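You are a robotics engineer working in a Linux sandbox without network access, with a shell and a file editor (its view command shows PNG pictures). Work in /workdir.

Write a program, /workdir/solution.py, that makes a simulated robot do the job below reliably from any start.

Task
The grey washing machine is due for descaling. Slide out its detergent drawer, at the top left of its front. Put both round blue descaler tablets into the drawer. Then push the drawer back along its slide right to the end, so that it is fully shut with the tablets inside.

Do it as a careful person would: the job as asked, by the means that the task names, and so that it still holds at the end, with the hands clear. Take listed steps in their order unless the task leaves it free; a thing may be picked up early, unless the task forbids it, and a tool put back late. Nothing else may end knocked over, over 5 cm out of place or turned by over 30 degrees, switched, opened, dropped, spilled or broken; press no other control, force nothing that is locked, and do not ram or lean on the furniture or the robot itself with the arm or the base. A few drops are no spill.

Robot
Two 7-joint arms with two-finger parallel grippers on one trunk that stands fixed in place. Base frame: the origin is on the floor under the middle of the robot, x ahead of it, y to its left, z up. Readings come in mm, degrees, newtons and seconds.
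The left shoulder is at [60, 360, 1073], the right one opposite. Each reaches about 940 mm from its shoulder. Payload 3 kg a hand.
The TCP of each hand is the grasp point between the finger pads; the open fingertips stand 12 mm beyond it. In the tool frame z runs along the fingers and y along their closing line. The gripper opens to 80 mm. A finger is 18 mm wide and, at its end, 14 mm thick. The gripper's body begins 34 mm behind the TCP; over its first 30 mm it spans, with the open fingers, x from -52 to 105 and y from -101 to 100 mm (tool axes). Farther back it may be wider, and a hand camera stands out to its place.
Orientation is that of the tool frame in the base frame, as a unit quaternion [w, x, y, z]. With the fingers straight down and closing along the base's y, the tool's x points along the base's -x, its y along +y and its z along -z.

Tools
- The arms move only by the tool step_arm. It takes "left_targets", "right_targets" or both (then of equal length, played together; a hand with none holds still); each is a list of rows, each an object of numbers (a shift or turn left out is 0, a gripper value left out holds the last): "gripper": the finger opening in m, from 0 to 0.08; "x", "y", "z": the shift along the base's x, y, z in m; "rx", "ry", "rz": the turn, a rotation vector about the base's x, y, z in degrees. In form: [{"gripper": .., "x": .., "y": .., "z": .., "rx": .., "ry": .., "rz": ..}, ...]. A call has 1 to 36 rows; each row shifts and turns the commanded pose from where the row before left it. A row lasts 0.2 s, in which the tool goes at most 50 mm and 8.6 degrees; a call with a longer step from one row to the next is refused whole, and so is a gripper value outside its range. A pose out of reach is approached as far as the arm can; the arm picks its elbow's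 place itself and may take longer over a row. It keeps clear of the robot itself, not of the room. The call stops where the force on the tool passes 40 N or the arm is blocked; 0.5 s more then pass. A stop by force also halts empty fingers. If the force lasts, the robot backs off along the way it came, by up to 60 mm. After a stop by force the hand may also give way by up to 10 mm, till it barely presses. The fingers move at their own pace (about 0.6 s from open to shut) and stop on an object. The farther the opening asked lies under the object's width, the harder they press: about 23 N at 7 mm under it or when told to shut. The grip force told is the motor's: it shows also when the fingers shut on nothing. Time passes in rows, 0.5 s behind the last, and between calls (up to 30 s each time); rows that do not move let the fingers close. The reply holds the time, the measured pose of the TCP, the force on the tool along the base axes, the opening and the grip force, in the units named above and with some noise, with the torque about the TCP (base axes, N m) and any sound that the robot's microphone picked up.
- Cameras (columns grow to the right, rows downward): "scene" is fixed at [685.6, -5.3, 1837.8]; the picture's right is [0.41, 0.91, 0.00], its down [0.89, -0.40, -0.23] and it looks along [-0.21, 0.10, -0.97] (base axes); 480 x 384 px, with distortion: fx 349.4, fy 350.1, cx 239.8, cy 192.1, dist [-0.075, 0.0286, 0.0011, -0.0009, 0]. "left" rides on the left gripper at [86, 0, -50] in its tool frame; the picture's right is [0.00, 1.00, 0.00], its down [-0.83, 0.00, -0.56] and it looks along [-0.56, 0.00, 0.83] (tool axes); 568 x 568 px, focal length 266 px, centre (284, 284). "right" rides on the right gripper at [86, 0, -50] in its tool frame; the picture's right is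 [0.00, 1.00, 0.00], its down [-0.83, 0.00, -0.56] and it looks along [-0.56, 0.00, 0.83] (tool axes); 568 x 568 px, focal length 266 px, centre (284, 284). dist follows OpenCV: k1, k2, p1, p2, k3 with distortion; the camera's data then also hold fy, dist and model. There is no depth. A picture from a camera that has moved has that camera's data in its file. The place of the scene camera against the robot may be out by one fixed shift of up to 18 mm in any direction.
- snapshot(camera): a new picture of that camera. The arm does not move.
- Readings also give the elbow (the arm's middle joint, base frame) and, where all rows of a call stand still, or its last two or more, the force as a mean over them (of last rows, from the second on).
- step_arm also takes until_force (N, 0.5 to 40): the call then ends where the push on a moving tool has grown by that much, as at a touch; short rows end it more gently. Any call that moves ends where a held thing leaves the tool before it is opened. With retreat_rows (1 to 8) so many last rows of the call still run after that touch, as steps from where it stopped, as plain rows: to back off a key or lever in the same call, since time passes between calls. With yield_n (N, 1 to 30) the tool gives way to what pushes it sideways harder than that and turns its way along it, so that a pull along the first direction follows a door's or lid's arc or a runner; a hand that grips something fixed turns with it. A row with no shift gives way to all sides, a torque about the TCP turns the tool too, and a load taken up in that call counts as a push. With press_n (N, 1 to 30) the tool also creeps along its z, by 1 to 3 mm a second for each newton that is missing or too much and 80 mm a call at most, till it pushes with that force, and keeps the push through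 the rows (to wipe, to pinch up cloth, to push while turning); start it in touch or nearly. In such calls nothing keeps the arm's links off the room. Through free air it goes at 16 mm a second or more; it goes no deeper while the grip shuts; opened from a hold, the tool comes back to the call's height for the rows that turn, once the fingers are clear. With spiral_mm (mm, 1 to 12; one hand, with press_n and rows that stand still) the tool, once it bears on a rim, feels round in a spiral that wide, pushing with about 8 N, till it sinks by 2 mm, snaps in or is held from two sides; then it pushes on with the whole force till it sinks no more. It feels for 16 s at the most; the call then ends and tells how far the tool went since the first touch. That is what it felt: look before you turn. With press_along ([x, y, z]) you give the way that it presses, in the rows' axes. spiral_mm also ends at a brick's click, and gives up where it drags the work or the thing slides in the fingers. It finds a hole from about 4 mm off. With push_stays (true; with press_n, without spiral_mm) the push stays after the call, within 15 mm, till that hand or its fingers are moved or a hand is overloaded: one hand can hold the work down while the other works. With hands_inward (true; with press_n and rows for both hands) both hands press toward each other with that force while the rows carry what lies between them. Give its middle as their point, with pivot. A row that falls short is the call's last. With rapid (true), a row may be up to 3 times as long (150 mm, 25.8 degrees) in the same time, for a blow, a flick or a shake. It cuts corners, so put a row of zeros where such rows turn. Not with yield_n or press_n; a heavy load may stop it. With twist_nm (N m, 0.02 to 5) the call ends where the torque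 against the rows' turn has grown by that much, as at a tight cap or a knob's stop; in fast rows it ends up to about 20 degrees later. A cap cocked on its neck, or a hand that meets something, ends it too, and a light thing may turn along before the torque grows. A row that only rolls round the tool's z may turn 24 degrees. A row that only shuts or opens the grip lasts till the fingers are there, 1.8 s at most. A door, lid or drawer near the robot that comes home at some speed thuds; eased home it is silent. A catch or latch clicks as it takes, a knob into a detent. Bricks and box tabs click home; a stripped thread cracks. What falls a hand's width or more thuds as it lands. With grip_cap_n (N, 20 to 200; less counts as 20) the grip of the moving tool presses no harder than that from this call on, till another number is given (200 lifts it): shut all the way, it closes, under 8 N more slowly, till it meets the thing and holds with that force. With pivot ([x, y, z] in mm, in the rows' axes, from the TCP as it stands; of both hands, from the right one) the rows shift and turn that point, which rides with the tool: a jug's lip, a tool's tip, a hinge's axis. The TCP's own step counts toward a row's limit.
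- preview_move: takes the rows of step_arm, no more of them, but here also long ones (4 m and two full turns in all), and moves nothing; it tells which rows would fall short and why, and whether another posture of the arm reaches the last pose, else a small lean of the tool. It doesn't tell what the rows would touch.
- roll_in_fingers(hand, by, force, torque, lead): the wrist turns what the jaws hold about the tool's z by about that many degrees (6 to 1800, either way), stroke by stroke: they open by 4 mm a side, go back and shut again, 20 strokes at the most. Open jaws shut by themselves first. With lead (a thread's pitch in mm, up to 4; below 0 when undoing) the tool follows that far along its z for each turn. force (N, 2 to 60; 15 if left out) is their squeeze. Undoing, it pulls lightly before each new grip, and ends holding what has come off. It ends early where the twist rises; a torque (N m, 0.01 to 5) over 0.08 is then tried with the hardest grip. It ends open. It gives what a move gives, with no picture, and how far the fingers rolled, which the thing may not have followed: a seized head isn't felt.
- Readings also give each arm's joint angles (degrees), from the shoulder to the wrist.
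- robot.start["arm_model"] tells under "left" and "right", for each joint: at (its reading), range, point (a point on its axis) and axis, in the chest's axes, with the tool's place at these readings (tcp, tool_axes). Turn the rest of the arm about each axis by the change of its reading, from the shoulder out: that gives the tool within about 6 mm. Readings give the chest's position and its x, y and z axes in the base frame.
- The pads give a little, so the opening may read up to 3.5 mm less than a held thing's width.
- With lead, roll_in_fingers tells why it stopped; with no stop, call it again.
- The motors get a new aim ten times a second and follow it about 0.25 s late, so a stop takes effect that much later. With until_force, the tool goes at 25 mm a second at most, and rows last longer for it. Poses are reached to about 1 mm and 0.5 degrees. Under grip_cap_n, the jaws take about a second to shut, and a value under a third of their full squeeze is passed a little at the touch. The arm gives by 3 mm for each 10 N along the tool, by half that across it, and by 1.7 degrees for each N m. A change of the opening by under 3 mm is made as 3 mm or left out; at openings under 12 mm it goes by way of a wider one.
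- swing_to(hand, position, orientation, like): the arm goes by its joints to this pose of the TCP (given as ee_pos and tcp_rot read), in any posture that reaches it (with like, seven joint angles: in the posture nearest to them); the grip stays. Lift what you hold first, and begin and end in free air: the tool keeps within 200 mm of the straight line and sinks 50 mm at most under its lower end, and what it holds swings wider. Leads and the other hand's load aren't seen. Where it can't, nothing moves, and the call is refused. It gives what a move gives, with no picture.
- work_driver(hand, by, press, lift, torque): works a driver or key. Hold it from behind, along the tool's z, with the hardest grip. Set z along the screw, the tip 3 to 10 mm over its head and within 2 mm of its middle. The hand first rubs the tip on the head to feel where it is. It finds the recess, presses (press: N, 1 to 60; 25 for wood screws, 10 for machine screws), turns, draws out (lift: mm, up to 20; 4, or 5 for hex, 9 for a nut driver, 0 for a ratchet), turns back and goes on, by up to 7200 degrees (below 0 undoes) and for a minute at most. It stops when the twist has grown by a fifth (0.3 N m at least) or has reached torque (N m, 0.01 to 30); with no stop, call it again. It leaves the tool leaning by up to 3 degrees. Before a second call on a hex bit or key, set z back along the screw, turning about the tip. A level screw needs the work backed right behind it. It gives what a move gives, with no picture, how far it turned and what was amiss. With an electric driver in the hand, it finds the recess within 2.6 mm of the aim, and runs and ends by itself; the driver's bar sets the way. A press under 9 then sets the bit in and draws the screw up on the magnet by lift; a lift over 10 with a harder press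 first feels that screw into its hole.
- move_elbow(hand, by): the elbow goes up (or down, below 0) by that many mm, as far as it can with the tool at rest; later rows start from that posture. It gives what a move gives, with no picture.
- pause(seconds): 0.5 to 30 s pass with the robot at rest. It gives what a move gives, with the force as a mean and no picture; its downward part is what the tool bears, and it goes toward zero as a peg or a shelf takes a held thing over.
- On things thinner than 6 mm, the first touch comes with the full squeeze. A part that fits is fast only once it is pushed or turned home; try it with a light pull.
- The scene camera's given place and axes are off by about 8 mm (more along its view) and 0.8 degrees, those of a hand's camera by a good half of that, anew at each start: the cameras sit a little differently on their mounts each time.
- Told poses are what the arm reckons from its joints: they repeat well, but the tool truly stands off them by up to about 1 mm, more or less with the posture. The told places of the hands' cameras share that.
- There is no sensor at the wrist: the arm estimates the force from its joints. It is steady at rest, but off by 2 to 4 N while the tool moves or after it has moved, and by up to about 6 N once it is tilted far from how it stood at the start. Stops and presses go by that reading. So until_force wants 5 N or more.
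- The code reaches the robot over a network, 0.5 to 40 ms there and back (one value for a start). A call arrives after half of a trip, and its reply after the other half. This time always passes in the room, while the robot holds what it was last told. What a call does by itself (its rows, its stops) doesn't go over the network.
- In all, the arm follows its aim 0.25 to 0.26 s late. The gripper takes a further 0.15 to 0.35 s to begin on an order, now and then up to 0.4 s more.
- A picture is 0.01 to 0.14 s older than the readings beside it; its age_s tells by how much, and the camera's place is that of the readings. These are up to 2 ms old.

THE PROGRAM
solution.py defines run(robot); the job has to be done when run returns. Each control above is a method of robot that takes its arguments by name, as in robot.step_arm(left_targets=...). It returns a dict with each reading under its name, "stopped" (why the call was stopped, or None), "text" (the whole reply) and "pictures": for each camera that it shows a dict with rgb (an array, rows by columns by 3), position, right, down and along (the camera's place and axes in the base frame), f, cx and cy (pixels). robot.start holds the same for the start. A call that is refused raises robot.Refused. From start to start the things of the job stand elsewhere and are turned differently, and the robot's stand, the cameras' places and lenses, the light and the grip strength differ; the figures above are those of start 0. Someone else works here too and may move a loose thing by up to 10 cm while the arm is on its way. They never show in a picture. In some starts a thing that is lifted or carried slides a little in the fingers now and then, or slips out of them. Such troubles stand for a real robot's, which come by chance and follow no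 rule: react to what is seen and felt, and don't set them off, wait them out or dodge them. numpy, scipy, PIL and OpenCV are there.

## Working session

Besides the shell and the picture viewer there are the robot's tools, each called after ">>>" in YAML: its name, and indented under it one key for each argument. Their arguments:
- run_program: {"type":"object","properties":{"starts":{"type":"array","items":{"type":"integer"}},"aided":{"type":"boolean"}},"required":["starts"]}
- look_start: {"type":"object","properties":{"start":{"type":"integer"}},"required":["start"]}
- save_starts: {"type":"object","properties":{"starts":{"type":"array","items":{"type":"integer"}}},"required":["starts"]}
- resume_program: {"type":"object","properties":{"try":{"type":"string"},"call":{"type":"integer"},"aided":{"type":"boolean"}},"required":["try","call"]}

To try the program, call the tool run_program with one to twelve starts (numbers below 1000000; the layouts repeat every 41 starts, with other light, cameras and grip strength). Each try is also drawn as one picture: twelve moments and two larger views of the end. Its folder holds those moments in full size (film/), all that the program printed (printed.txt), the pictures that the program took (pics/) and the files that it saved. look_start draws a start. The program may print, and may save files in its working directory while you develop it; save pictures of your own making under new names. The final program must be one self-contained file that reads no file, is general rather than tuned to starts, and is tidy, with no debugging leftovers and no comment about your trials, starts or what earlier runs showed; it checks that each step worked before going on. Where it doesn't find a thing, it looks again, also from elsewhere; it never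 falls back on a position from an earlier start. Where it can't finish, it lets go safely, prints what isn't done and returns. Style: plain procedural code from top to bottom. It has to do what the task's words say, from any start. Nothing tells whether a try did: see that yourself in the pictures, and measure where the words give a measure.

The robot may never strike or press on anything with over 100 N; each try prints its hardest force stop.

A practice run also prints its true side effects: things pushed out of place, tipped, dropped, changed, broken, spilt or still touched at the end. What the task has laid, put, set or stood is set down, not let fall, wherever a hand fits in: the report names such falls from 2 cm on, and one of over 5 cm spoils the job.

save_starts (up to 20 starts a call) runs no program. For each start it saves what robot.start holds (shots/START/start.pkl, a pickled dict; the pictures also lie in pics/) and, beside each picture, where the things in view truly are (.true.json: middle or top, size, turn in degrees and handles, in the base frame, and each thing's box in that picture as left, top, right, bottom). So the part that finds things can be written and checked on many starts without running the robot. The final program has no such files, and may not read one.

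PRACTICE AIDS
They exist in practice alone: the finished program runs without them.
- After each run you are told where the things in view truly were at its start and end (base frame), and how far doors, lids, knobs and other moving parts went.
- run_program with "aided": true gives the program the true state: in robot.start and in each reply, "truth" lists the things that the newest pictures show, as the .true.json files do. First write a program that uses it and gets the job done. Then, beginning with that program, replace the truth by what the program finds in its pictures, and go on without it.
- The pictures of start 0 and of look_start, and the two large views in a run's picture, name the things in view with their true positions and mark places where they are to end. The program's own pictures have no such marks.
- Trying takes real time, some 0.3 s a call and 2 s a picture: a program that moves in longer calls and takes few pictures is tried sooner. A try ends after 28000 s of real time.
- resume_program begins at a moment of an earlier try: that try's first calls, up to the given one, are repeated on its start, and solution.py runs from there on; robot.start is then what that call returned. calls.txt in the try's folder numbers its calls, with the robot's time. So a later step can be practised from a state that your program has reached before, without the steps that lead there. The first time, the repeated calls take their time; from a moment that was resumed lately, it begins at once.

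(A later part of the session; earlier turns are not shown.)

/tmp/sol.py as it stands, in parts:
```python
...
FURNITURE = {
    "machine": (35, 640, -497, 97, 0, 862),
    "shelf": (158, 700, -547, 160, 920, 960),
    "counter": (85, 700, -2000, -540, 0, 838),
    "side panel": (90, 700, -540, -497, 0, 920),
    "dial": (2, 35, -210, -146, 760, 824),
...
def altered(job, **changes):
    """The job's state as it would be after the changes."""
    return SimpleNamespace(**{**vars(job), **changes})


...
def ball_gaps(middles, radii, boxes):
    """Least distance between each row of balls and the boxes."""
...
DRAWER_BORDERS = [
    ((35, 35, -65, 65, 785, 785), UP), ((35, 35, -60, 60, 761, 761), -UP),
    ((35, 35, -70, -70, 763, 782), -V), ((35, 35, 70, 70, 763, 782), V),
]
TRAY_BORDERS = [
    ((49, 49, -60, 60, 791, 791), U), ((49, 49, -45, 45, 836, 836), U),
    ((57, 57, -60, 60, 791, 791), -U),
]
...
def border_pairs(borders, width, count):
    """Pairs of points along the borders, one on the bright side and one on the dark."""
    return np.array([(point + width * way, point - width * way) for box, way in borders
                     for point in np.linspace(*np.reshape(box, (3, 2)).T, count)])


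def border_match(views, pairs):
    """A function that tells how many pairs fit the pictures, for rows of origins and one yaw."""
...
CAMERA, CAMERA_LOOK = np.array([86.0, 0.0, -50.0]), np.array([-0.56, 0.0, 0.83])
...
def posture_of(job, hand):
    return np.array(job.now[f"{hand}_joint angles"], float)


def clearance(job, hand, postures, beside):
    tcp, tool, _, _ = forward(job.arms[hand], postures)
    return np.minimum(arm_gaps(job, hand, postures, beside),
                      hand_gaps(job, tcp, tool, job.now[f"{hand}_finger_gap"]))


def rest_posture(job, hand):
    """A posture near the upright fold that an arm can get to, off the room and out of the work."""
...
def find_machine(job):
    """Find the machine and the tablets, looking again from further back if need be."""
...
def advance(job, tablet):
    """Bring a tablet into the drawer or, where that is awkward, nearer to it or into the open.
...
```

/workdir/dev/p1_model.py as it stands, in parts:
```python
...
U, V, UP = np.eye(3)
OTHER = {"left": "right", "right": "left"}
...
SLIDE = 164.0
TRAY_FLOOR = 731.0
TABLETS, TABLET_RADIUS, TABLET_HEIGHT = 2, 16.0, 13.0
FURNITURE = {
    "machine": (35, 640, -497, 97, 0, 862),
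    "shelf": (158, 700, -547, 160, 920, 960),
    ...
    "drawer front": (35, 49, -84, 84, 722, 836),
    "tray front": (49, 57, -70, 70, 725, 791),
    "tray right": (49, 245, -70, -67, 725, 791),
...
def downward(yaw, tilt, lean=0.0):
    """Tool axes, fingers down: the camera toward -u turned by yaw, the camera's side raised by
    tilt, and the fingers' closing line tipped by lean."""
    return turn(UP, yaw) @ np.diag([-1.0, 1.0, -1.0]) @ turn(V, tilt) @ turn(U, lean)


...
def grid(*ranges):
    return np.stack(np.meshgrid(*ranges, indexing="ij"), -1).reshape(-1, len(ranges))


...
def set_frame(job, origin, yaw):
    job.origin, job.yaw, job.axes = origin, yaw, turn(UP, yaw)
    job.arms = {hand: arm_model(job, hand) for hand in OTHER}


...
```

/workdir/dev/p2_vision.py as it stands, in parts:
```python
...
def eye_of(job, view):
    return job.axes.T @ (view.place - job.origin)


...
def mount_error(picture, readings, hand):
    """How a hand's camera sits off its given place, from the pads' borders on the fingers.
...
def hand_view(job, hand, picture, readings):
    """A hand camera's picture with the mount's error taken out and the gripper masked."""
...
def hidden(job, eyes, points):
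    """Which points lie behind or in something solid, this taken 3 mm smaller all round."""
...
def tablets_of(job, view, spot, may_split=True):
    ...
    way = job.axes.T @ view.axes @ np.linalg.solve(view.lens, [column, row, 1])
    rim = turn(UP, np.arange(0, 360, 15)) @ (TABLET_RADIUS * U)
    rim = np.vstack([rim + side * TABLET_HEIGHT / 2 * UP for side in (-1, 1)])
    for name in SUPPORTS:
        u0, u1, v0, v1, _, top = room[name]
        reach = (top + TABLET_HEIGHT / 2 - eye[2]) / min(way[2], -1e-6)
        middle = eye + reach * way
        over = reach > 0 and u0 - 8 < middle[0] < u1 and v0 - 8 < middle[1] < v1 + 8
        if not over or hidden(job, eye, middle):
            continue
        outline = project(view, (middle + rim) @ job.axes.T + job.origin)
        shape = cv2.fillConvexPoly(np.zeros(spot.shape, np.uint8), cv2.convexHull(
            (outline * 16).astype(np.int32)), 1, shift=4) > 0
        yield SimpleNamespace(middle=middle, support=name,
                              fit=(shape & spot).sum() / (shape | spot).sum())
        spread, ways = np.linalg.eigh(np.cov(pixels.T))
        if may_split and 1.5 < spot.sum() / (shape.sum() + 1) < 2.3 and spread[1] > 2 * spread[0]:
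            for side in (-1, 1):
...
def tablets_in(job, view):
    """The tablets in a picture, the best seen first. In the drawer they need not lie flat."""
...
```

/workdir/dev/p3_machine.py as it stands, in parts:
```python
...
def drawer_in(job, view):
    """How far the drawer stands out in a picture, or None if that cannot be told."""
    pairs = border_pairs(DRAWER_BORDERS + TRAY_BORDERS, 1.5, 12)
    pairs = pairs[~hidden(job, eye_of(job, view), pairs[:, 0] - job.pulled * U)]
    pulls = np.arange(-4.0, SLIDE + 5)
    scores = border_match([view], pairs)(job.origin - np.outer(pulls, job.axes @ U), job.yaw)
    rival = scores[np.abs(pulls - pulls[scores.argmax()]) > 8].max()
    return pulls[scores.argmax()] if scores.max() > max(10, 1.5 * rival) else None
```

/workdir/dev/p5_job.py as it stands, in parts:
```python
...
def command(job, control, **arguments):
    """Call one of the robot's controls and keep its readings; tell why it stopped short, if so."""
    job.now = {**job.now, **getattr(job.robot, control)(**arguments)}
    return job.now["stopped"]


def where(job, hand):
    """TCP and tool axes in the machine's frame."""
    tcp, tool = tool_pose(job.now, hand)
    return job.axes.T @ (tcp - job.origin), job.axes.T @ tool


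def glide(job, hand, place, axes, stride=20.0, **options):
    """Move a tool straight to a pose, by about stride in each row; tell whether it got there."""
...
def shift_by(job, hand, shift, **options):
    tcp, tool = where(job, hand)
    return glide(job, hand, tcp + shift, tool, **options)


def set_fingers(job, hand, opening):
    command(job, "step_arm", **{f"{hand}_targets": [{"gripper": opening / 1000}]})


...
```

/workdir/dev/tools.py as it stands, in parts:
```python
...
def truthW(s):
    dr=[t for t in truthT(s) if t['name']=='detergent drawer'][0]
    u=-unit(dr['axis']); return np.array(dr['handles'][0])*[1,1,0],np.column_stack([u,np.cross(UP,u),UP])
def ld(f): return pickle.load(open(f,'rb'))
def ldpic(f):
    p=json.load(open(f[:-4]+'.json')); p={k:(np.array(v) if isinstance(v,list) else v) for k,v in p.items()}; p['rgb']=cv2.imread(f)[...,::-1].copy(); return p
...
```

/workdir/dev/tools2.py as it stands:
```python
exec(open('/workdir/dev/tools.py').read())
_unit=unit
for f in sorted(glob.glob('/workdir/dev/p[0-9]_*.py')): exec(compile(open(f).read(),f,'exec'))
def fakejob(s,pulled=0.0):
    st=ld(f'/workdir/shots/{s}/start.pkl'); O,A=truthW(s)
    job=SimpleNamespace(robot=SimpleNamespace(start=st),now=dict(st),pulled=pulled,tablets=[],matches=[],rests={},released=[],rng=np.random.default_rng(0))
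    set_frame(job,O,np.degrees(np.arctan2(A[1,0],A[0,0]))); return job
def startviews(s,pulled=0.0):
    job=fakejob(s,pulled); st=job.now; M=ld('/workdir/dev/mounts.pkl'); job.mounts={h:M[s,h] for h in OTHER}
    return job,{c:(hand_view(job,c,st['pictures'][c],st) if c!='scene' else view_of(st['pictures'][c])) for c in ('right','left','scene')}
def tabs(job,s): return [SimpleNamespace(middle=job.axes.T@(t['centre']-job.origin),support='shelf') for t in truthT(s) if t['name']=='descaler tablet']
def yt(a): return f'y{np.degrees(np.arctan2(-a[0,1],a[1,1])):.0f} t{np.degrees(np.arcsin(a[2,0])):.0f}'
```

```bash
cd /workdir && echo 61; grep -E "note_tab|plans|low|touch|drawer_in|slid|from actual" runs/016_start61/trace.txt | cut -c1-150
```

```text
61
  [note_tablets 0.1s] frame [914.3 188.8] -45.00 
  [note_tablets 0.1s] frame [914.3 188.8] -45.00 shelf[ 204.1 -385.5]0.98 shelf[ 178.6 -534. ]0.98
  [handle_plans 1.2s] left 8 cost 19 y90 t-0 l-82 > y90 t-0 l-82 [-206.5   -2.   784.9]
  [handle_plans 0.8s] right none
  [take_up 29.4s] from actual posture: 5 planned 5
  [note_tablets 0.0s] frame [913.3 189.4] -44.98 shelf[ 204.1 -385.5]0.98 shelf[ 178.6 -534. ]0.98
  [drawer_in 0.0s] seen None believed 160.1
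  [carry_plans 3.4s] left 1 cost 355 y20 t-45 l0 > y-4 t-14 l-2 [-62.7  -7.4 784. ]
  [carry_plans 0.4s] right none
  [carry_plans 3.3s] left 8 cost 77 y-2 t-44 l0 > y-4 t-44 l0 [  97.6 -154.4  878.2]
  [carry_plans 10.0s] right 8 cost 79 y-14 t-5 l0 > y-19 t-5 l0 [  90.1 -294.3  876. ]
  [take_up 38.4s] from actual posture: 10 planned 10
  [note_tablets 0.1s] frame [913.3 189.4] -44.98 shelf[ 204.1 -385.5]0.98
  [carry_plans 0.4s] left none
  [carry_plans 0.4s] right none
  [carry_plans 0.4s] left none
  [carry_plans 7.5s] right 8 cost 70 y73 t-17 l0 > y-16 t-17 l0 [  90.8 -263.1  877.4]
  [take_up 30.3s] from actual posture: 14 planned 14
  [note_tablets 0.0s] frame [913.3 189.3] -45.00 
  [look_plans 0.3s] left 8 cost 26 y-166 t37 l0 > y-166 t37 l0 [  94.8 -469.7 1110. ]
  [look_plans 0.3s] right 8 cost 16 y42 t-15 l0 > y42 t-15 l0 [ 170.7 -475.4 1153.2]
  [take_up 6.0s] from actual posture: 0 planned 0
  [note_tablets 0.2s] frame [912.7 189.5] -44.93 shelf[ 195.6 -473.9]0.97 shelf[ 179.9 -533.5]0.94
  [carry_plans 4.9s] left none
  [carry_plans 0.5s] right none
  [carry_plans 4.5s] left 8 cost 115 y22 t-47 l0 > y-21 t-47 l0 [  92.5 -242.8  878.1]
  [carry_plans 9.8s] right 8 cost 71 y44 t-11 l0 > y2 t-11 l0 [  92.4 -256.2  876.8]
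  [take_up 30.0s] from actual posture: 8 planned 8
  [note_tablets 0.1s] frame [912.8 189.5] -44.88 shelf[ 178.5 -534.7]0.93 shelf[ 195.6 -473.9]0.97
45 step_ r touch [ 178.2 -534.3  975.4] F[ 0.6 -1.5  0.9] g50.1/0 arm99 j52  
54 step_ r low [  92.4 -256.1  880.5] F[-0.4 -0.6  3.1] g30.2/42 arm56 j27 stopped in row 10 (right hand): the force on the tool changed by as much as
  [note_tablets 0.1s] frame [913.  189.3] -44.88 machine[  96.1 -255.6]0.95 shelf[ 195.6 -473.9]0.97
  [carry_plans 8.4s] left 8 cost 238 y-25 t-29 l0 > y-4 t-1 l10 [-74.9 -12.4 773. ]
  [carry_plans 0.7s] right none
  [take_up 34.8s] from actual posture: 53 planned 53
  [note_tablets 0.1s] frame [912.9 189.3] -44.87 machine[  98.6 -256.7]0.93 shelf[ 195.6 -473.9]0.97
69 step_ l touch [  97.2 -256.2  879.7] F[-1.8  2.1  3.6] g49.4/0 arm68 j23  
78 step_ l low [ -3.9 -11.8 780.3] F[0.8 1.3 0.7] g30.3/42 arm33 j18  
  [note_tablets 0.0s] frame [912.5 189.3] -44.81 shelf[ 195.6 -473.9]0.97
  [carry_plans 5.7s] left 6 cost 254 y-3 t-43 l0 > y-11 t-10 l1 [-47.6 -19.2 783. ]
  [carry_plans 0.3s] right none
  [carry_plans 4.3s] left 8 cost 88 y-12 t-48 l0 > y-9 t-48 l0 [  98.4 -292.8  878. ]
  [carry_plans 8.0s] right 8 cost 80 y-26 t-16 l0 > y-1 t-16 l0 [  91.7 -247.9  877.3]
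  [take_up 52.1s] from actual posture: 6 planned 6
  [note_tablets 0.0s] frame [913.1 189.2] -44.90 shelf[ 193.  -470.9]0.91
97 step_ r touch [ 192.1 -469.7  974.7] F[ 2.1 -0.3  2.1] g50.2/0 arm94 j36  
106 step_ r low [  92.  -247.6  879.4] F[ 0.4 -0.1  3.2] g30.2/42 arm65 j25 stopped in row 12 (right hand): the force on the tool changed by as much a
  [note_tablets 0.1s] frame [913.3 189.1] -44.91 machine[  97.3 -246.8]0.93
  [carry_plans 6.6s] left 8 cost 205 y24 t-19 l0 > y4 t-5 l1 [-71.9  -8.  775. ]
  [carry_plans 0.4s] right none
  [take_up 32.6s] from actual posture: 63 planned 63
  [note_tablets 0.1s] frame [913.3 189.1] -44.91 machine[  98.9 -247.3]0.93
122 step_ l touch [  98.7 -247.4  879.4] F[-1.4  0.4  3.5] g50.3/0 arm61 j18  
131 step_ l low [-71.9  -8.4 782.1] F[ 0.9  0.8 -0.3] g30.2/41 arm35 j18  
  [note_tablets 0.1s] frame [913.7 188.9] -44.98 
  [look_plans 0.1s] left 8 cost 15 y68 t-18 l0 > y68 t-18 l0 [-68.8 -21.2 905.7]
  [look_plans 0.1s] right 8 cost 28 y68 t-26 l0 > y68 t-26 l0 [-119.5 -144.4 1008.3]
  [take_up 9.1s] from actual posture: 0 planned 0
  [note_tablets 0.1s] frame [913.6 188.8] -44.95 tray[-75.8  -7.3]0.89
  [look_plans 0.1s] left 8 cost 18 y-160 t37 l0 > y-160 t37 l0 [ 138.3 -465.5 1074.7]
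  [look_plans 0.1s] right 8 cost 17 y41 t-4 l0 > y41 t-4 l0 [ 176.7 -469.4 1116.2]
  [take_up 20.2s] from actual posture: 0 planned 0
  [note_tablets 0.0s] frame [913.6 188.8] -44.96 
  [look_plans 0.1s] left 8 cost 19 y12 t-28 l0 > y12 t-28 l0 [  38.4 -353.5 1026.1]
  [look_plans 0.1s] right 8 cost 14 y71 t-6 l0 > y71 t-6 l0 [  85.5 -381.5 1033.1]
  [take_up 3.0s] from actual posture: 0 planned 0
  [note_tablets 0.0s] frame [913.7 188.9] -44.98 
  [look_plans 0.1s] left 8 cost 23 y36 t-21 l0 > y36 t-21 l0 [   5.1 -148.1 1078.7]
  [look_plans 0.1s] right 8 cost 22 y-141 t40 l0 > y-141 t40 l0 [  -8.5 -167.3 1045.8]
  [take_up 12.3s] from actual posture: 0 planned 0
  [note_tablets 0.1s] frame [914.1 188.7] -45.05 tray[-76.5  -2.4]0.95
  [look_plans 0.1s] left 8 cost 22 y-27 t-23 l0 > y-27 t-23 l0 [  98.1 -618.6 1023.7]
  [look_plans 0.1s] right 8 cost 18 y-175 t1 l0 > y-175 t1 l0 [ 155.5 -638.7 1004.3]
  [take_up 9.7s] from actual posture: 0 planned 0
  [note_tablets 0.1s] frame [914.1 188.7] -45.05 tray[-76.5  -2.4]0.95
  [slide_plans 1.0s] left 8 cost 37 y-175 t77 l7 > y-175 t77 l7 [-39.8   6.  822. ]
  [slide_plans 0.4s] right none
  [take_up 31.8s] from actual posture: 44 planned 44
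173 step_ l slid [  8.3   8.1 813.3] F[ 0.3  2.3 -0.4] g0.0/32 arm-48 j21  
174 step_ l slid [ 19.6   8.  813.4] F[-5.4  1.5  0.3] g0.0/32 arm-47 j15 stopped in row 15 (left hand): the force on the tool changed by as much as w
  [drawer_in 0.0s] seen 1.0 believed 0.0
```

```bash
cd /workdir && ls runs/016_start61/pics | tr '\n' ' '; echo; ls runs/016_start82/pics | tr '\n' ' '; cat mont.py dev/mont.py 2>/dev/null; cat dev/tools.py | head -40
```

```text
000_left.json 000_left.png 000_right.json 000_right.png 000_scene.json 000_scene.png 012_left.json 012_left.png 021_left.json 021_left.png 030_left.json 030_left.png 045_right.json 045_right.png 050_right.json 050_right.png 056_right.json 056_right.png 073_right.json 073_right.png 085_left.json 085_left.png 102_left.json 102_left.png 118_right.json 118_right.png 134_right.json 134_right.png 146_left.json 146_left.png 163_left.json 163_left.png 168_left.json 168_left.png 176_right.json 176_right.png 179_right.json 179_right.png 184_right.json 184_right.png 188_right.json 188_right.png 208_left.json 208_left.png 
000_left.json 000_left.png 000_right.json 000_right.png 000_scene.json 000_scene.png 010_right.json 010_right.png 019_right.json 019_right.png 035_right.json 035_right.png 049_left.json 049_left.png 056_left.json 056_left.png 073_left.json 073_left.png 083_left.json 083_left.png 099_left.json 099_left.png 108_right.json 108_right.png 120_left.json 120_left.png 136_left.json 136_left.png 154_right.json 154_right.png 163_right.json 163_right.png import sys,cv2,numpy as np
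out=sys.argv[1]; n=int(sys.argv[2]); w=int(sys.argv[3]); fs=sys.argv[4:]
ims=[]
for f in fs:
    im=cv2.imread(f); h=int(im.shape[0]*w/im.shape[1]); im=cv2.resize(im,(w,h),interpolation=cv2.INTER_AREA)
    cv2.putText(im,f.replace('/pics','').replace('shots/','').replace('runs/','')[-34:],(3,14),0,0.45,(0,255,255),1); ims.append(im)
H=max(i.shape[0] for i in ims)
ims=[np.pad(i,((0,H-i.shape[0]),(0,0),(0,0))) for i in ims]
while len(ims)%n: ims.append(np.zeros_like(ims[0]))
cv2.imwrite(out,np.vstack([np.hstack(ims[i:i+n]) for i in range(0,len(ims),n)]))
exec(open('/workdir/dev/base.py').read()); exec(open('/workdir/dev/kin.py').read())
import json,time,glob,os
def truthT(s):
    th=[]
    for c in ['left','right','scene']:
        for t in json.load(open(f'/workdir/shots/{s%41}/pics/000_{c}.true.json'))['things']:
            if t.get('centre') not in [a.get('centre') for a in th]: th.append(t)
    return th
def truthW(s):
    dr=[t for t in truthT(s) if t['name']=='detergent drawer'][0]
    u=-unit(dr['axis']); return np.array(dr['handles'][0])*[1,1,0],np.column_stack([u,np.cross(UP,u),UP])
def ld(f): return pickle.load(open(f,'rb'))
def ldpic(f):
    p=json.load(open(f[:-4]+'.json')); p={k:(np.array(v) if isinstance(v,list) else v) for k,v in p.items()}; p['rgb']=cv2.imread(f)[...,::-1].copy(); return p
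def toW(p,O,A):
    p=dict(p); p['position']=A.T@(p['position']-O)
    for k in('right','down','along'): p[k]=A.T@p[k]
    return p
def proj(p,X):
    d=np.asarray(X,float)-p['position']; z=d@p['along']; x=d@p['right']/z; y=d@p['down']/z
    if 'dist' in p:
        k1,k2,p1,p2,k3=p['dist']; r=x*x+y*y; g=1+k1*r+k2*r*r
        x,y=x*g+2*p1*x*y+p2*(r+2*x*x),y*g+p1*(r+2*y*y)+2*p2*x*y
    return np.stack([p['cx']+p['f']*x,p['cy']+p.get('fy',p['f'])*y],-1),z
def ray(p,px): return unit(p['along']+p['right']*(px[0]-p['cx'])/p['f']+p['down']*(px[1]-p['cy'])/p['f'])
def onplane(p,px,ax,val):
    d=ray(p,px); return p['position']+d*(val-p['position'][ax])/d[ax]
def tri(obs):
    M=np.zeros((3,3)); b=np.zeros(3)
    for p,px in obs:
        d=ray(p,px); N=np.eye(3)-np.outer(d,d); M+=N; b+=N@p['position']
    X=np.linalg.solve(M,b); return X,[np.linalg.norm(proj(p,X)[0]-px).round(1) for p,px in obs]
def boxedges(b):
    u,v,z=b[0:2],b[2:4],b[4:6]; E=[]
    for j in v:
        for k in z: E.append(((u[0],j,k),(u[1],j,k)))
    for i in u:
        for k in z: E.append(((i,v[0],k),(i,v[1],k)))
        for j in v: E.append(((i,j,z[0]),(i,j,z[1])))
    return E
```

```bash
cd /workdir && P=runs/016_start61/pics; Q=runs/016_start82/pics; python $(ls mont.py dev/mont.py 2>/dev/null | head -1) /tmp/m.png 3 440 $P/102_left.png $P/163_left.png $P/168_left.png $P/184_right.png $Q/154_right.png $Q/163_right.png
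```

```text
(no output)
```

View /tmp/m.png

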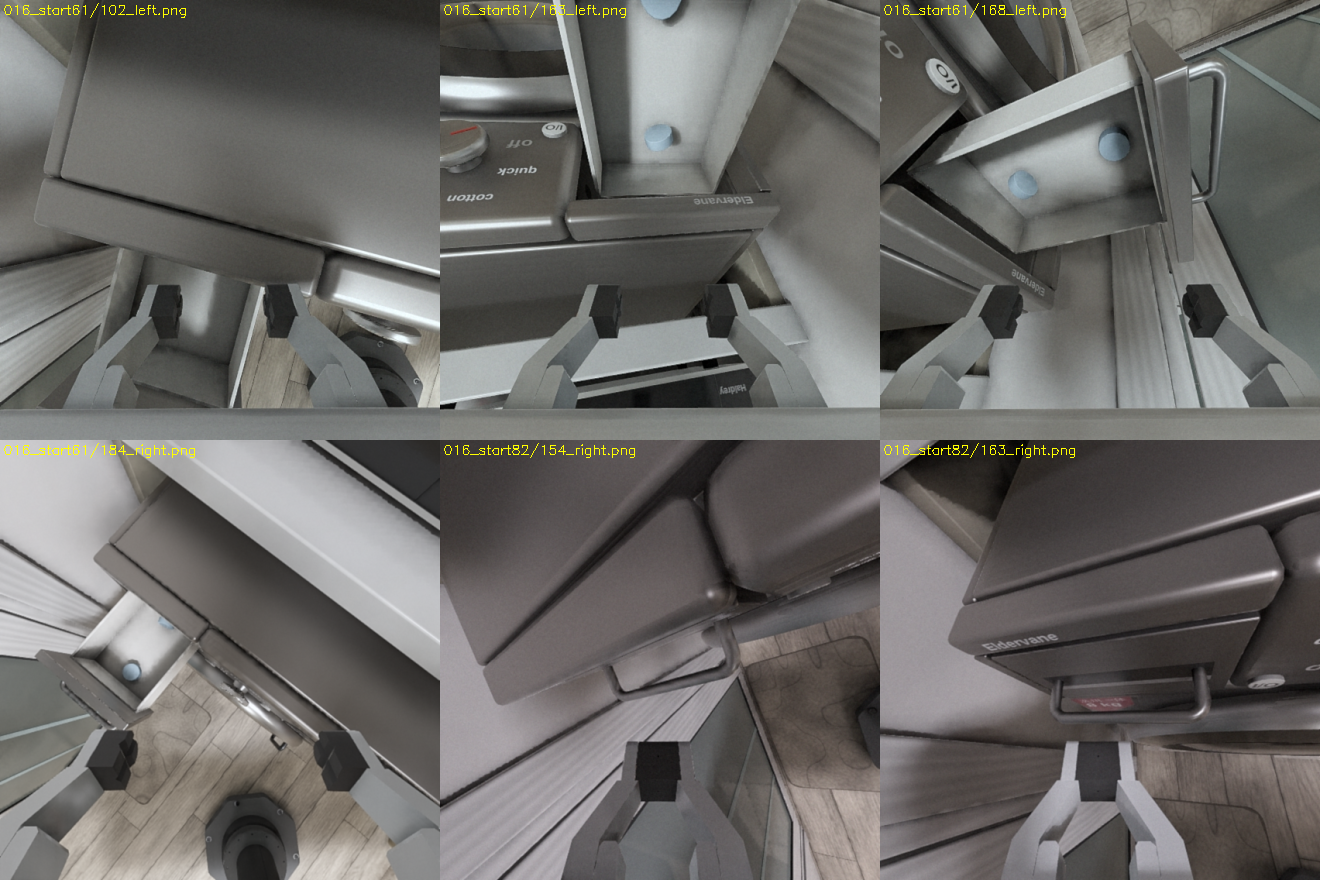

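```bash
cd /workdir && sed -n '97,101p' runs/016_start48/calls.txt; cat dev/p1_model.py dev/p2_vision.py dev/p3_machine.py dev/p4_plan.py dev/p5_job.py > solution.py && cat >> solution.py <<'E'

def run(robot):
    np.set_printoptions(precision=1, suppress=True)
    job = SimpleNamespace(robot=robot, now=dict(robot.start), pulled=158.0, tablets=[])
    set_frame(job, np.array([632.6, -23.3, 0]), -45.24)
    command(job, 'snapshot', camera='left')
    for t in job.now['truth']:
        if 'tablet' in t['name']: print(job.axes.T @ (np.array(t['centre']) - job.origin), t.get('size'))
    shift_by(job, 'left', 15*UP); set_fingers(job, 'left', 0)
    ax = downward(0, -20)
    for u, v in ((100, -200), (75, -200), (50, -200), (100, -120), (90, -330)):
        glide(job, 'left', np.array([u, v, 915.]), ax); glide(job, 'left', np.array([u, v, 886.]), ax, stride=10)
        r = glide(job, 'left', np.array([u, v, 868.]), ax, stride=0.6, until_force=6)
        p, a = where(job, 'left'); tips = p + grid((-9, 9), (0,), (12,)) @ a.T
        print(r, p, tips[tips[:, 2].argmin()], job.now['left_contact_force'])
        glide(job, 'left', np.array([u, v, 915.]), ax)
E
```

```text
97 220.6 s step_arm
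98 221.8 s step_arm
99 221.8 s snapshot
100 224.3 s step_arm
101 225.4 s step_arm
```

>>> resume_program:
  try: "016_start48"
  call: 99
  aided: true

```text
start 48: the program ran to its end; ended at 264 s after 23 calls; force stops 0; side effects: none; picture: runs/017_start48/film.png
truly, at the start (base frame, mm): detergent drawer middle [696.0, -87.0, 763.0], slid to 0.0 (shut 0.0, open 164.0); descaler tablet middle [504.0, -398.0, 966.0], turned 144.0 degrees; descaler tablet middle [455.0, -471.0, 966.0], turned 153.0 degrees; microwave time dial middle [582.0, -381.0, 1108.0], turned to 0.0 degrees (shut 0.0, open 300.0); bag clip jaw middle [659.0, -370.0, 1232.0], turned to -0.0 degrees (shut 0.0, open 120.0); bag clip middle [660.0, -370.0, 1225.0], turned -133.0 degrees; microwave start button middle [575.0, -400.0, 1048.0], slid to -0.0 (shut 0.0, open 3.0); microwave stop button middle [601.0, -374.0, 1048.0], slid to -0.0 (shut 0.0, open 3.0); microwave door release button middle [585.0, -384.0, 1005.0], slid to -0.0 (shut 0.0, open 10.0); white storage tub middle [780.0, -400.0, 1289.0], turned -137.0 degrees; pink strainer tub middle [807.0, -375.0, 1302.0], turned -137.0 degrees; wad of plastic bags middle [798.0, -540.0, 1257.0]; microwave door middle [752.0, -239.0, 1098.0], turned to 0.0 degrees (shut 0.0, open 88.0); air freshener pot middle [499.0, -612.0, 990.0], turned -135.0 degrees; pothos plant middle [586.0, -673.0, 1116.0], turned -135.0 degrees; tub lid middle [885.0, -203.0, 1226.0], turned -132.0 degrees
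truly, at the end (base frame, mm): detergent drawer middle [583.0, 25.0, 763.0], slid to 159.3 (shut 0.0, open 164.0); descaler tablet middle [519.0, -277.0, 871.0], turned 170.0 degrees; inside of the detergent drawer top [624.0, -16.0, 731.0], turned -135.0 degrees; descaler tablet middle [580.0, 43.0, 738.0], turned 149.0 degrees; microwave door release button middle [585.0, -384.0, 1005.0], slid to -0.0 (shut 0.0, open 10.0); microwave start button middle [575.0, -400.0, 1048.0], slid to -0.0 (shut 0.0, open 3.0); microwave stop button middle [601.0, -374.0, 1048.0], slid to -0.0 (shut 0.0, open 3.0); washing machine programme dial middle [517.0, -161.0, 792.0], turned to 0.0 degrees (shut 0.0, open 250.0); microwave time dial middle [582.0, -381.0, 1108.0], turned to 0.0 degrees (shut 0.0, open 300.0); dish rag middle [346.0, -591.0, 843.0], its own corners [[347.0, -545.0, 837.0], [239.0, -591.0, 838.0], [348.0, -691.0, 837.0], [438.0, -605.0, 838.0]], 75% lying open; air freshener pot middle [499.0, -612.0, 990.0], turned -135.0 degrees; microwave door middle [752.0, -239.0, 1098.0], turned to 0.0 degrees (shut 0.0, open 88.0); laundry soap bottle middle [405.0, -677.0, 916.0], turned -125.0 degrees; bag clip middle [660.0, -370.0, 1225.0], turned -133.0 degrees; bag clip jaw middle [659.0, -370.0, 1232.0], turned to -0.0 degrees (shut 0.0, open 120.0); pothos plant middle [586.0, -673.0, 1116.0], turned -135.0 degrees
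truly, parts that move: detergent drawer slides from 0 (shut) to 164 (open) mm: 0 at the start, 0 to 159.3 on the way, 159.3 at the end; microwave time dial turns from 0 (shut) to 300 (open) degrees: 0 at the start, 0 to 0 on the way, 0 at the end; bag clip jaw turns from 0 (shut) to 120 (open) degrees: -0 at the start, -0 to -0 on the way, -0 at the end; microwave start button slides from 0 (shut) to 3 (open) mm: -0 at the start, -0 to -0 on the way, -0 at the end; microwave stop button slides from 0 (shut) to 3 (open) mm: -0 at the start, -0 to -0 on the way, -0 at the end; microwave door release button slides from 0 (shut) to 10 (open) mm: -0 at the start, -0 to -0 on the way, -0 at the end; microwave door turns from 0 (shut) to 88 (open) degrees: 0 at the start, 0 to 0 on the way, 0 at the end; washroom door turns from 0 (shut) to 88 (open) degrees: 0 at the start, 0 to 0 on the way, 0 at the end
[ 100.2 -259.3  871. ] [32.0, 32.0, 13.0]
[-84.1   9.3 738. ] [32.0, 32.0, 13.0]
False [ 100.4 -199.4  879.5] [  96.1 -199.4  865.1] [0.8, 2.1, 1.7]
False [  74.9 -200.6  879.5] [  70.6 -200.7  865.1] [0.9, 1.0, 2.0]
False [  50.3 -200.8  876.6] [  45.9 -200.8  862.2] [0.8, 0.9, 1.1]
False [ 100.1 -120.4  879.5] [  95.7 -120.3  865.2] [0.5, 1.0, 2.8]
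False [  90.1 -330.6  879.7] [  85.8 -330.6  865.3] [0.5, 1.4, 2.1]
```

```bash
cd /workdir && export OMP_NUM_THREADS=1 OPENBLAS_NUM_THREADS=1; python - <<'E'
def sub(s,old,new):
    assert s.count(old)==1,(s.count(old),old); return s.replace(old,new)
p='dev/p1_model.py'; s=open(p).read()
s=sub(s,'"machine": (35, 640, -497, 97, 0, 862)','"machine": (35, 640, -497, 97, 0, 865)')
s=sub(s,'TRAY_FLOOR = 731.0','TRAY_FLOOR, TRAY_RIM = 731.0, 791.0')
s=s.replace('725, 791)','725, TRAY_RIM)')
open(p,'w').write(s)
p='dev/p2_vision.py'; s=open(p).read()
s=sub(s,'''        if not over or hidden(job, eye, middle):
''','''        if not over or hidden(job, eye, middle + max(TRAY_RIM - middle[2], 0) * way / way[2]):
''')
open(p,'w').write(s)
E
cat > dev/t27.py <<'E'
exec(open('dev/tools2.py').read())
import sys
np.set_printoptions(precision=1,suppress=True,linewidth=200)
def readings(pic,hand,gap):
    cam=np.column_stack([pic[k] for k in('right','down','along')]); loc=np.array([[0,1,0],[-0.83,0,-0.56],[-0.56,0,0.83]]).T
    R=Rotation.from_matrix(cam@np.linalg.inv(loc)); x,y,z,w=R.as_quat()
    return {hand+'_tcp_rot':[w,x,y,z],hand+'_ee_pos':pic['position']-R.as_matrix()@CAMERA,hand+'_finger_gap':gap}
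def views(run):
    L=ld(run+'/log.pkl'); s=int(run.split('start')[1]); job=fakejob(s%41)
    job.mounts={}
    for h in OTHER:
        pic=ldpic(f'{run}/pics/000_{h}.png'); job.mounts[h]=mount_error(pic,readings(pic,h,80.2),h)
    snaps=[(i,r) for i,r in enumerate(L) if r['control']=='snapshot']; files=[f for f in sorted(glob.glob(run+'/pics/*.png')) if '/000_' not in f]
    for (i,r),f in zip(snaps,files):
        job.now={**job.now,**r}; set_frame(job,r['origin'],r['yaw']); job.pulled=r['pulled']
        yield job,hand_view(job,r['hand'],ldpic(f),r),f,L[i-1]
if __name__=='__main__' and sys.argv[1:]:
  for run in sys.argv[1:]:
    for job,view,f,prev in views(run):
        if prev['tag']=='' and prev['control']=='step_arm' and prev[prev['hand']+'_finger_gap']<45:
            pairs = border_pairs(DRAWER_BORDERS + TRAY_BORDERS, 1.5, 12)
            keep=~hidden(job, eye_of(job, view), pairs[:, 0] - job.pulled * U); pairs=pairs[keep]
            pulls = np.arange(-4.0, SLIDE + 5)
            sc = border_match([view], pairs)(job.origin - np.outer(pulls, job.axes @ U), job.yaw)
            rival = sc[np.abs(pulls - pulls[sc.argmax()]) > 8].max()
            print(f[5:],f'believed {job.pulled:.0f} pairs {keep.sum()} best {pulls[sc.argmax()]} {sc.max():.1f} rival {rival:.1f} at belief {sc[np.abs(pulls-job.pulled)<4].max():.1f}',eye_of(job,view))
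        if 'start61' in run: print('   ',f[-14:],[(t.support,t.middle[:2],round(t.fit,2)) for t in tablets_in(job,view)])
E
python dev/t27.py runs/016_* runs/014_*
```

```text
016_start43/pics/019_right.png believed 109 pairs 48 best 109.0 22.2 rival 11.6 at belief 22.2 [-143.3 -121.   788.5]
016_start43/pics/035_right.png believed 158 pairs 60 best 158.0 10.7 rival 8.2 at belief 10.7 [-168.7  -80.8  908.3]
016_start43/pics/131_right.png believed 0 pairs 48 best 47.0 12.7 rival 8.1 at belief 4.7 [   7.5 -120.   909.7]
016_start43/pics/140_right.png believed 0 pairs 48 best 33.0 10.2 rival 4.3 at belief 4.0 [ 28.5 -91.1 929.2]
016_start48/pics/022_right.png believed 158 pairs 60 best 159.0 19.4 rival 18.5 at belief 19.4 [-266.2 -117.4  799.2]
016_start48/pics/168_right.png believed 0 pairs 48 best -1.0 26.1 rival 7.9 at belief 26.1 [-52.6 -40.  940.2]
016_start55/pics/020_left.png believed 161 pairs 48 best 161.0 25.8 rival 20.3 at belief 25.8 [-263.5  -88.1  792.9]
016_start55/pics/172_left.png believed 0 pairs 48 best -1.0 33.0 rival 10.8 at belief 33.0 [-67.4  42.6 920.1]
    s/012_left.png []
016_start61/pics/021_left.png believed 160 pairs 48 best 160.0 27.4 rival 18.3 at belief 27.4 [-255.9  -89.5  793.4]
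    s/021_left.png []
    s/030_left.png []
    /045_right.png []
    /050_right.png [('shelf', array([ 195.8, -472.8]), np.float64(0.95)), ('shelf', array([ 179.9, -532.9]), np.float64(0.94))]
    /056_right.png [('shelf', array([ 180.6, -532.3]), np.float64(0.95))]
    /073_right.png [('machine', array([  94.6, -255.2]), np.float64(0.95))]
    s/085_left.png [('machine', array([  91.3, -257.1]), np.float64(0.88))]
    s/102_left.png []
    /118_right.png [('shelf', array([ 195.5, -471.4]), np.float64(0.94))]
    /134_right.png [('machine', array([  95.7, -246.8]), np.float64(0.94))]
    s/146_left.png [('machine', array([  92. , -250.4]), np.float64(0.88))]
    s/163_left.png [('tray', array([41.4,  2.4]), np.float64(0.89))]
    s/168_left.png [('tray', array([43.6,  4.8]), np.float64(0.91)), ('tray', array([-76.4,  -8.3]), np.float64(0.89))]
    /176_right.png [('tray', array([-79. ,   9.5]), np.float64(0.5))]
    /179_right.png []
    /184_right.png [('tray', array([-76.7,  -2.8]), np.float64(0.94))]
    /188_right.png []
016_start61/pics/208_left.png believed 0 pairs 48 best 0.0 26.7 rival 8.5 at belief 26.7 [-75.4  13.8 914.5]
    s/208_left.png []
016_start74/pics/019_left.png believed 158 pairs 48 best 155.0 22.8 rival 18.6 at belief 22.8 [-255.2  -75.9  797.8]
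016_start74/pics/156_left.png believed 0 pairs 48 best -1.0 31.5 rival 18.0 at belief 31.5 [-111.9    1.4  867. ]
016_start82/pics/019_right.png believed 110 pairs 48 best 110.0 22.0 rival 13.2 at belief 22.0 [-143.2 -115.5  791.4]
016_start82/pics/035_right.png believed 158 pairs 60 best 157.0 18.8 rival 7.5 at belief 18.8 [-154.3  -43.1  930.9]
016_start82/pics/154_right.png believed 0 pairs 48 best 35.0 12.0 rival 3.6 at belief -1.3 [  28.2 -101.8  916.3]
016_start82/pics/163_right.png believed 0 pairs 48 best 2.0 17.1 rival 6.8 at belief 17.1 [-29.4 -46.2 936.2]
014_start41/pics/019_right.png believed 108 pairs 60 best 111.0 19.7 rival 19.5 at belief 19.7 [-235.    10.4  817. ]
014_start41/pics/035_right.png believed 158 pairs 60 best 159.0 16.8 rival 10.4 at belief 16.8 [-168.   -79.9  932.3]
014_start49/pics/019_left.png believed 158 pairs 48 best 157.0 27.9 rival 19.4 at belief 27.9 [-251.4  -79.6  791.6]
014_start49/pics/141_left.png believed 0 pairs 48 best -3.0 34.4 rival 8.5 at belief 34.4 [-82.  -47.2 900. ]
014_start73/pics/020_right.png believed 83 pairs 60 best 46.0 20.6 rival 16.4 at belief 16.4 [-205.5  -14.6  817.8]
014_start73/pics/036_right.png believed 158 pairs 36 best 116.0 9.8 rival 6.2 at belief 5.9 [  1.8 -83.7 915.2]
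014_start73/pics/117_right.png believed 49 pairs 36 best -1.0 10.4 rival 9.5 at belief 0.9 [  4.2 -98.4 926.5]
014_start73/pics/128_right.png believed 0 pairs 48 best 0.0 28.4 rival 13.3 at belief 28.4 [-76.   25.9 910.8]
```

```bash
cd /workdir && python - <<'E'
def sub(s,old,new):
    assert s.count(old)==1,(s.count(old),old); return s.replace(old,new)
p='dev/p3_machine.py'; s=open(p).read()
s=sub(s,'''    return pulls[scores.argmax()] if scores.max() > max(10, 1.5 * rival) else None
''','''    sure = scores.max() > max(16, 1.5 * rival) and eye_of(job, view)[0] < -job.pulled
    return pulls[scores.argmax()] if sure else None
''')
open(p,'w').write(s)
E
cat > dev/t28.py <<'E'
exec(open('dev/tools2.py').read())
import sys
np.set_printoptions(precision=0,suppress=True,linewidth=200)
def choose(job,tablet):
    scene = altered(job, tablets=[t for t in job.tablets if t is not tablet])
    got=[]
    global take_up
    keep=take_up; steps={}
    take_up=lambda job,plans: min(plans,key=lambda p:p.cost) if plans else None
    G=globals(); c,d=G['carry'],G['drag']
    G['carry']=lambda j,p,t: got.append(('carry',p)); G['drag']=lambda j,p,t: got.append(('drag',p))
    try: advance(job,tablet)
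    finally: take_up=keep; G['carry'],G['drag']=c,d
    return got[0] if got else (None,None)
def chain(job):
    out=''; fails=0
    for _ in range(12):
        loose=[t for t in job.tablets if t.support!='tray']
        if not loose: return out+' OK'
        for t in sorted(loose,key=lambda t:t.middle[0]):
            kind,p=choose(job,t)
            if not kind: out+=f' none{t.middle[:2]}'; fails+=1; continue
            if kind=='drag': t.middle=t.middle+(p.course['drawn'].places-p.course['touch'].places)[p.number]; out+=f' drag{p.hand[0]}{p.cost:.0f}'
            else:
                low=p.course['low'].places[p.number]
                if low[0]<35: t.middle=np.append(low[:2],737.5); t.support='tray'; out+=f' drop{p.hand[0]}{p.cost:.0f}/z{low[2]:.0f}'
                else: t.middle=np.append(low[:2],871.5); t.support='machine'; out+=f' relay{p.hand[0]}{p.cost:.0f}'
            break
        if fails>5: break
    return out+' FAILED'
if __name__=='__main__':
  for n in range(int(sys.argv[1]),int(sys.argv[2]),int(sys.argv[3])):
    s=n%41; rng=np.random.default_rng(n); job=fakejob(s,158); job.rests={h:rest_posture(job,h) for h in OTHER}; job.rng=rng
    job.tablets=tabs(job,s); t=job.tablets[rng.integers(2)]; o=[x for x in job.tablets if x is not t][0]; was=t.middle.copy()
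    while True:
        a=rng.uniform(0,6.283); m=was+rng.uniform(50,100)*np.array([np.cos(a),np.sin(a),0])
        if m[0]>172 and m[1]>-535 and np.linalg.norm(m-o.middle)>42 and ball_gaps((m+10*UP)[None,None],np.array([16.]),[FURNITURE[k] for k in('microwave','air freshener','plant pot')])[0]>10: break
    t.middle=m; t0=time.time()
    print(n,s,was[:2],'->',m[:2],o.middle[:2],chain(job),f'{time.time()-t0:.0f}s',flush=True)
E
export OMP_NUM_THREADS=1 OPENBLAS_NUM_THREADS=1; nohup python dev/t28.py 0 82 1 > /tmp/chain_a.txt 2>&1 &
```

```text
(no output)
```

>>> save_starts:
  starts: [1000,1001,1002,1003,1004,1005,1006,1007,1008,1009,1010,1011,1012,1013,1014,1015,1016,1017,1018,1019]

```text
shots/1000: start.pkl, pics/000_scene.true.json, pics/000_right.true.json, pics/000_left.true.json
shots/1001: start.pkl, pics/000_scene.true.json, pics/000_right.true.json, pics/000_left.true.json
shots/1002: start.pkl, pics/000_scene.true.json, pics/000_right.true.json, pics/000_left.true.json
shots/1003: start.pkl, pics/000_scene.true.json, pics/000_right.true.json, pics/000_left.true.json
shots/1004: start.pkl, pics/000_scene.true.json, pics/000_right.true.json, pics/000_left.true.json
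shots/1005: start.pkl, pics/000_scene.true.json, pics/000_right.true.json, pics/000_left.true.json
shots/1006: start.pkl, pics/000_scene.true.json, pics/000_right.true.json, pics/000_left.true.json
shots/1007: start.pkl, pics/000_scene.true.json, pics/000_right.true.json, pics/000_left.true.json
shots/1008: start.pkl, pics/000_scene.true.json, pics/000_right.true.json, pics/000_left.true.json
shots/1009: start.pkl, pics/000_scene.true.json, pics/000_right.true.json, pics/000_left.true.json
shots/1010: start.pkl, pics/000_scene.true.json, pics/000_right.true.json, pics/000_left.true.json
shots/1011: start.pkl, pics/000_scene.true.json, pics/000_right.true.json, pics/000_left.true.json
shots/1012: start.pkl, pics/000_scene.true.json, pics/000_right.true.json, pics/000_left.true.json
shots/1013: start.pkl, pics/000_scene.true.json, pics/000_right.true.json, pics/000_left.true.json
shots/1014: start.pkl, pics/000_scene.true.json, pics/000_right.true.json, pics/000_left.true.json
shots/1015: start.pkl, pics/000_scene.true.json, pics/000_right.true.json, pics/000_left.true.json
shots/1016: start.pkl, pics/000_scene.true.json, pics/000_right.true.json, pics/000_left.true.json
shots/1017: start.pkl, pics/000_scene.true.json, pics/000_right.true.json, pics/000_left.true.json
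shots/1018: start.pkl, pics/000_scene.true.json, pics/000_right.true.json, pics/000_left.true.json
shots/1019: start.pkl, pics/000_scene.true.json, pics/000_right.true.json, pics/000_left.true.json
```

>>> save_starts:
  starts: [1020,1021,1022,1023,1024,1025,1026,1027,1028,1029,1030,1031,1032,1033,1034,1035,1036,1037,1038,1039]

```text
shots/1020: start.pkl, pics/000_scene.true.json, pics/000_right.true.json, pics/000_left.true.json
shots/1021: start.pkl, pics/000_scene.true.json, pics/000_right.true.json, pics/000_left.true.json
shots/1022: start.pkl, pics/000_scene.true.json, pics/000_right.true.json, pics/000_left.true.json
shots/1023: start.pkl, pics/000_scene.true.json, pics/000_right.true.json, pics/000_left.true.json
shots/1024: start.pkl, pics/000_scene.true.json, pics/000_right.true.json, pics/000_left.true.json
shots/1025: start.pkl, pics/000_scene.true.json, pics/000_right.true.json, pics/000_left.true.json
shots/1026: start.pkl, pics/000_scene.true.json, pics/000_right.true.json, pics/000_left.true.json
shots/1027: start.pkl, pics/000_scene.true.json, pics/000_right.true.json, pics/000_left.true.json
shots/1028: start.pkl, pics/000_scene.true.json, pics/000_right.true.json, pics/000_left.true.json
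shots/1029: start.pkl, pics/000_scene.true.json, pics/000_right.true.json, pics/000_left.true.json
shots/1030: start.pkl, pics/000_scene.true.json, pics/000_right.true.json, pics/000_left.true.json
shots/1031: start.pkl, pics/000_scene.true.json, pics/000_right.true.json, pics/000_left.true.json
shots/1032: start.pkl, pics/000_scene.true.json, pics/000_right.true.json, pics/000_left.true.json
shots/1033: start.pkl, pics/000_scene.true.json, pics/000_right.true.json, pics/000_left.true.json
shots/1034: start.pkl, pics/000_scene.true.json, pics/000_right.true.json, pics/000_left.true.json
shots/1035: start.pkl, pics/000_scene.true.json, pics/000_right.true.json, pics/000_left.true.json
shots/1036: start.pkl, pics/000_scene.true.json, pics/000_right.true.json, pics/000_left.true.json
shots/1037: start.pkl, pics/000_scene.true.json, pics/000_right.true.json, pics/000_left.true.json
shots/1038: start.pkl, pics/000_scene.true.json, pics/000_right.true.json, pics/000_left.true.json
shots/1039: start.pkl, pics/000_scene.true.json, pics/000_right.true.json, pics/000_left.true.json
```

>>> save_starts:
  starts: [1040,1041,1042,1043,1044,1045,1046,1047,1048,1049,1050,1051,1052,1053,1054,1055,1056,1057,1058,1059]

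```text
shots/1040: start.pkl, pics/000_scene.true.json, pics/000_right.true.json, pics/000_left.true.json
shots/1041: start.pkl, pics/000_scene.true.json, pics/000_right.true.json, pics/000_left.true.json
shots/1042: start.pkl, pics/000_scene.true.json, pics/000_right.true.json, pics/000_left.true.json
shots/1043: start.pkl, pics/000_scene.true.json, pics/000_right.true.json, pics/000_left.true.json
shots/1044: start.pkl, pics/000_scene.true.json, pics/000_right.true.json, pics/000_left.true.json
shots/1045: start.pkl, pics/000_scene.true.json, pics/000_right.true.json, pics/000_left.true.json
shots/1046: start.pkl, pics/000_scene.true.json, pics/000_right.true.json, pics/000_left.true.json
shots/1047: start.pkl, pics/000_scene.true.json, pics/000_right.true.json, pics/000_left.true.json
shots/1048: start.pkl, pics/000_scene.true.json, pics/000_right.true.json, pics/000_left.true.json
shots/1049: start.pkl, pics/000_scene.true.json, pics/000_right.true.json, pics/000_left.true.json
shots/1050: start.pkl, pics/000_scene.true.json, pics/000_right.true.json, pics/000_left.true.json
shots/1051: start.pkl, pics/000_scene.true.json, pics/000_right.true.json, pics/000_left.true.json
shots/1052: start.pkl, pics/000_scene.true.json, pics/000_right.true.json, pics/000_left.true.json
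shots/1053: start.pkl, pics/000_scene.true.json, pics/000_right.true.json, pics/000_left.true.json
shots/1054: start.pkl, pics/000_scene.true.json, pics/000_right.true.json, pics/000_left.true.json
shots/1055: start.pkl, pics/000_scene.true.json, pics/000_right.true.json, pics/000_left.true.json
shots/1056: start.pkl, pics/000_scene.true.json, pics/000_right.true.json, pics/000_left.true.json
shots/1057: start.pkl, pics/000_scene.true.json, pics/000_right.true.json, pics/000_left.true.json
shots/1058: start.pkl, pics/000_scene.true.json, pics/000_right.true.json, pics/000_left.true.json
shots/1059: start.pkl, pics/000_scene.true.json, pics/000_right.true.json, pics/000_left.true.json
```

>>> save_starts:
  starts: [1060,1061,1062,1063,1064,1065,1066,1067,1068,1069,1070,1071,1072,1073,1074,1075,1076,1077,1078,1079]

```text
shots/1060: start.pkl, pics/000_scene.true.json, pics/000_right.true.json, pics/000_left.true.json
shots/1061: start.pkl, pics/000_scene.true.json, pics/000_right.true.json, pics/000_left.true.json
shots/1062: start.pkl, pics/000_scene.true.json, pics/000_right.true.json, pics/000_left.true.json
shots/1063: start.pkl, pics/000_scene.true.json, pics/000_right.true.json, pics/000_left.true.json
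shots/1064: start.pkl, pics/000_scene.true.json, pics/000_right.true.json, pics/000_left.true.json
shots/1065: start.pkl, pics/000_scene.true.json, pics/000_right.true.json, pics/000_left.true.json
shots/1066: start.pkl, pics/000_scene.true.json, pics/000_right.true.json, pics/000_left.true.json
shots/1067: start.pkl, pics/000_scene.true.json, pics/000_right.true.json, pics/000_left.true.json
shots/1068: start.pkl, pics/000_scene.true.json, pics/000_right.true.json, pics/000_left.true.json
shots/1069: start.pkl, pics/000_scene.true.json, pics/000_right.true.json, pics/000_left.true.json
shots/1070: start.pkl, pics/000_scene.true.json, pics/000_right.true.json, pics/000_left.true.json
shots/1071: start.pkl, pics/000_scene.true.json, pics/000_right.true.json, pics/000_left.true.json
shots/1072: start.pkl, pics/000_scene.true.json, pics/000_right.true.json, pics/000_left.true.json
shots/1073: start.pkl, pics/000_scene.true.json, pics/000_right.true.json, pics/000_left.true.json
shots/1074: start.pkl, pics/000_scene.true.json, pics/000_right.true.json, pics/000_left.true.json
shots/1075: start.pkl, pics/000_scene.true.json, pics/000_right.true.json, pics/000_left.true.json
shots/1076: start.pkl, pics/000_scene.true.json, pics/000_right.true.json, pics/000_left.true.json
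shots/1077: start.pkl, pics/000_scene.true.json, pics/000_right.true.json, pics/000_left.true.json
shots/1078: start.pkl, pics/000_scene.true.json, pics/000_right.true.json, pics/000_left.true.json
shots/1079: start.pkl, pics/000_scene.true.json, pics/000_right.true.json, pics/000_left.true.json
```

```bash
cd /workdir && export OMP_NUM_THREADS=1 OPENBLAS_NUM_THREADS=1; cat > dev/t29.py <<'E'
exec(open('dev/tools2.py').read())
import sys
np.set_printoptions(precision=0,suppress=True,linewidth=200)
class Again(Exception): pass
def boom(*a,**k): raise Again()
command=boom
_bo=best_origin; last=[]
def best_origin(*a): r=_bo(*a); last.append(r); return r
for s in range(int(sys.argv[1]),int(sys.argv[2])):
    st=ld(f'/workdir/shots/{s}/start.pkl'); O,A=truthW(s)
    job = SimpleNamespace(robot=SimpleNamespace(start=st), now=dict(st), rng=np.random.default_rng(0), pulled=0.0, tablets=[], released=[], rests={})
    try: find_machine(job)
    except Again: print(s,s%41,'NOT FOUND',last[-1][:2],last[-1][2]-O); continue
    T=tabs(job,s); err=[min(np.linalg.norm(t.middle-x.middle) for x in T) for t in job.tablets]
    dy=job.yaw-np.degrees(np.arctan2(A[1,0],A[0,0]))
    cl=[clearance(job,h,posture_of(job,h),posture_of(job,OTHER[h]))[0] for h in OTHER]
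    stay=[h for h in OTHER if np.allclose(job.rests[h],posture_of(job,h))]
    print(s,s%41,job.axes.T@(job.origin-O),f'{dy:.1f} sc{last[-1][0]:.0f}/{last[-1][1]:.0f}',np.array(err),np.array(cl),stay or '',flush=True)
E
python dev/t29.py 1000 1080 | paste - - | column -t -s$'\t'
```

```text
bash: column: command not found
Traceback (most recent call last):
  File "/workdir/dev/t29.py", line 18, in <module>
    print(s,s%41,job.axes.T@(job.origin-O),f'{dy:.1f} sc{last[-1][0]:.0f}/{last[-1][1]:.0f}',np.array(err),np.array(cl),stay or '',flush=True)
    ~~~~~^^^^^^^^^^^^^^^^^^^^^^^^^^^^^^^^^^^^^^^^^^^^^^^^^^^^^^^^^^^^^^^^^^^^^^^^^^^^^^^^^^^^^^^^^^^^^^^^^^^^^^^^^^^^^^^^^^^^^^^^^^^^^^^^^^^^^
BrokenPipeError: [Errno 32] Broken pipe
Exception ignored on flushing sys.stdout:
BrokenPipeError: [Errno 32] Broken pipe
```

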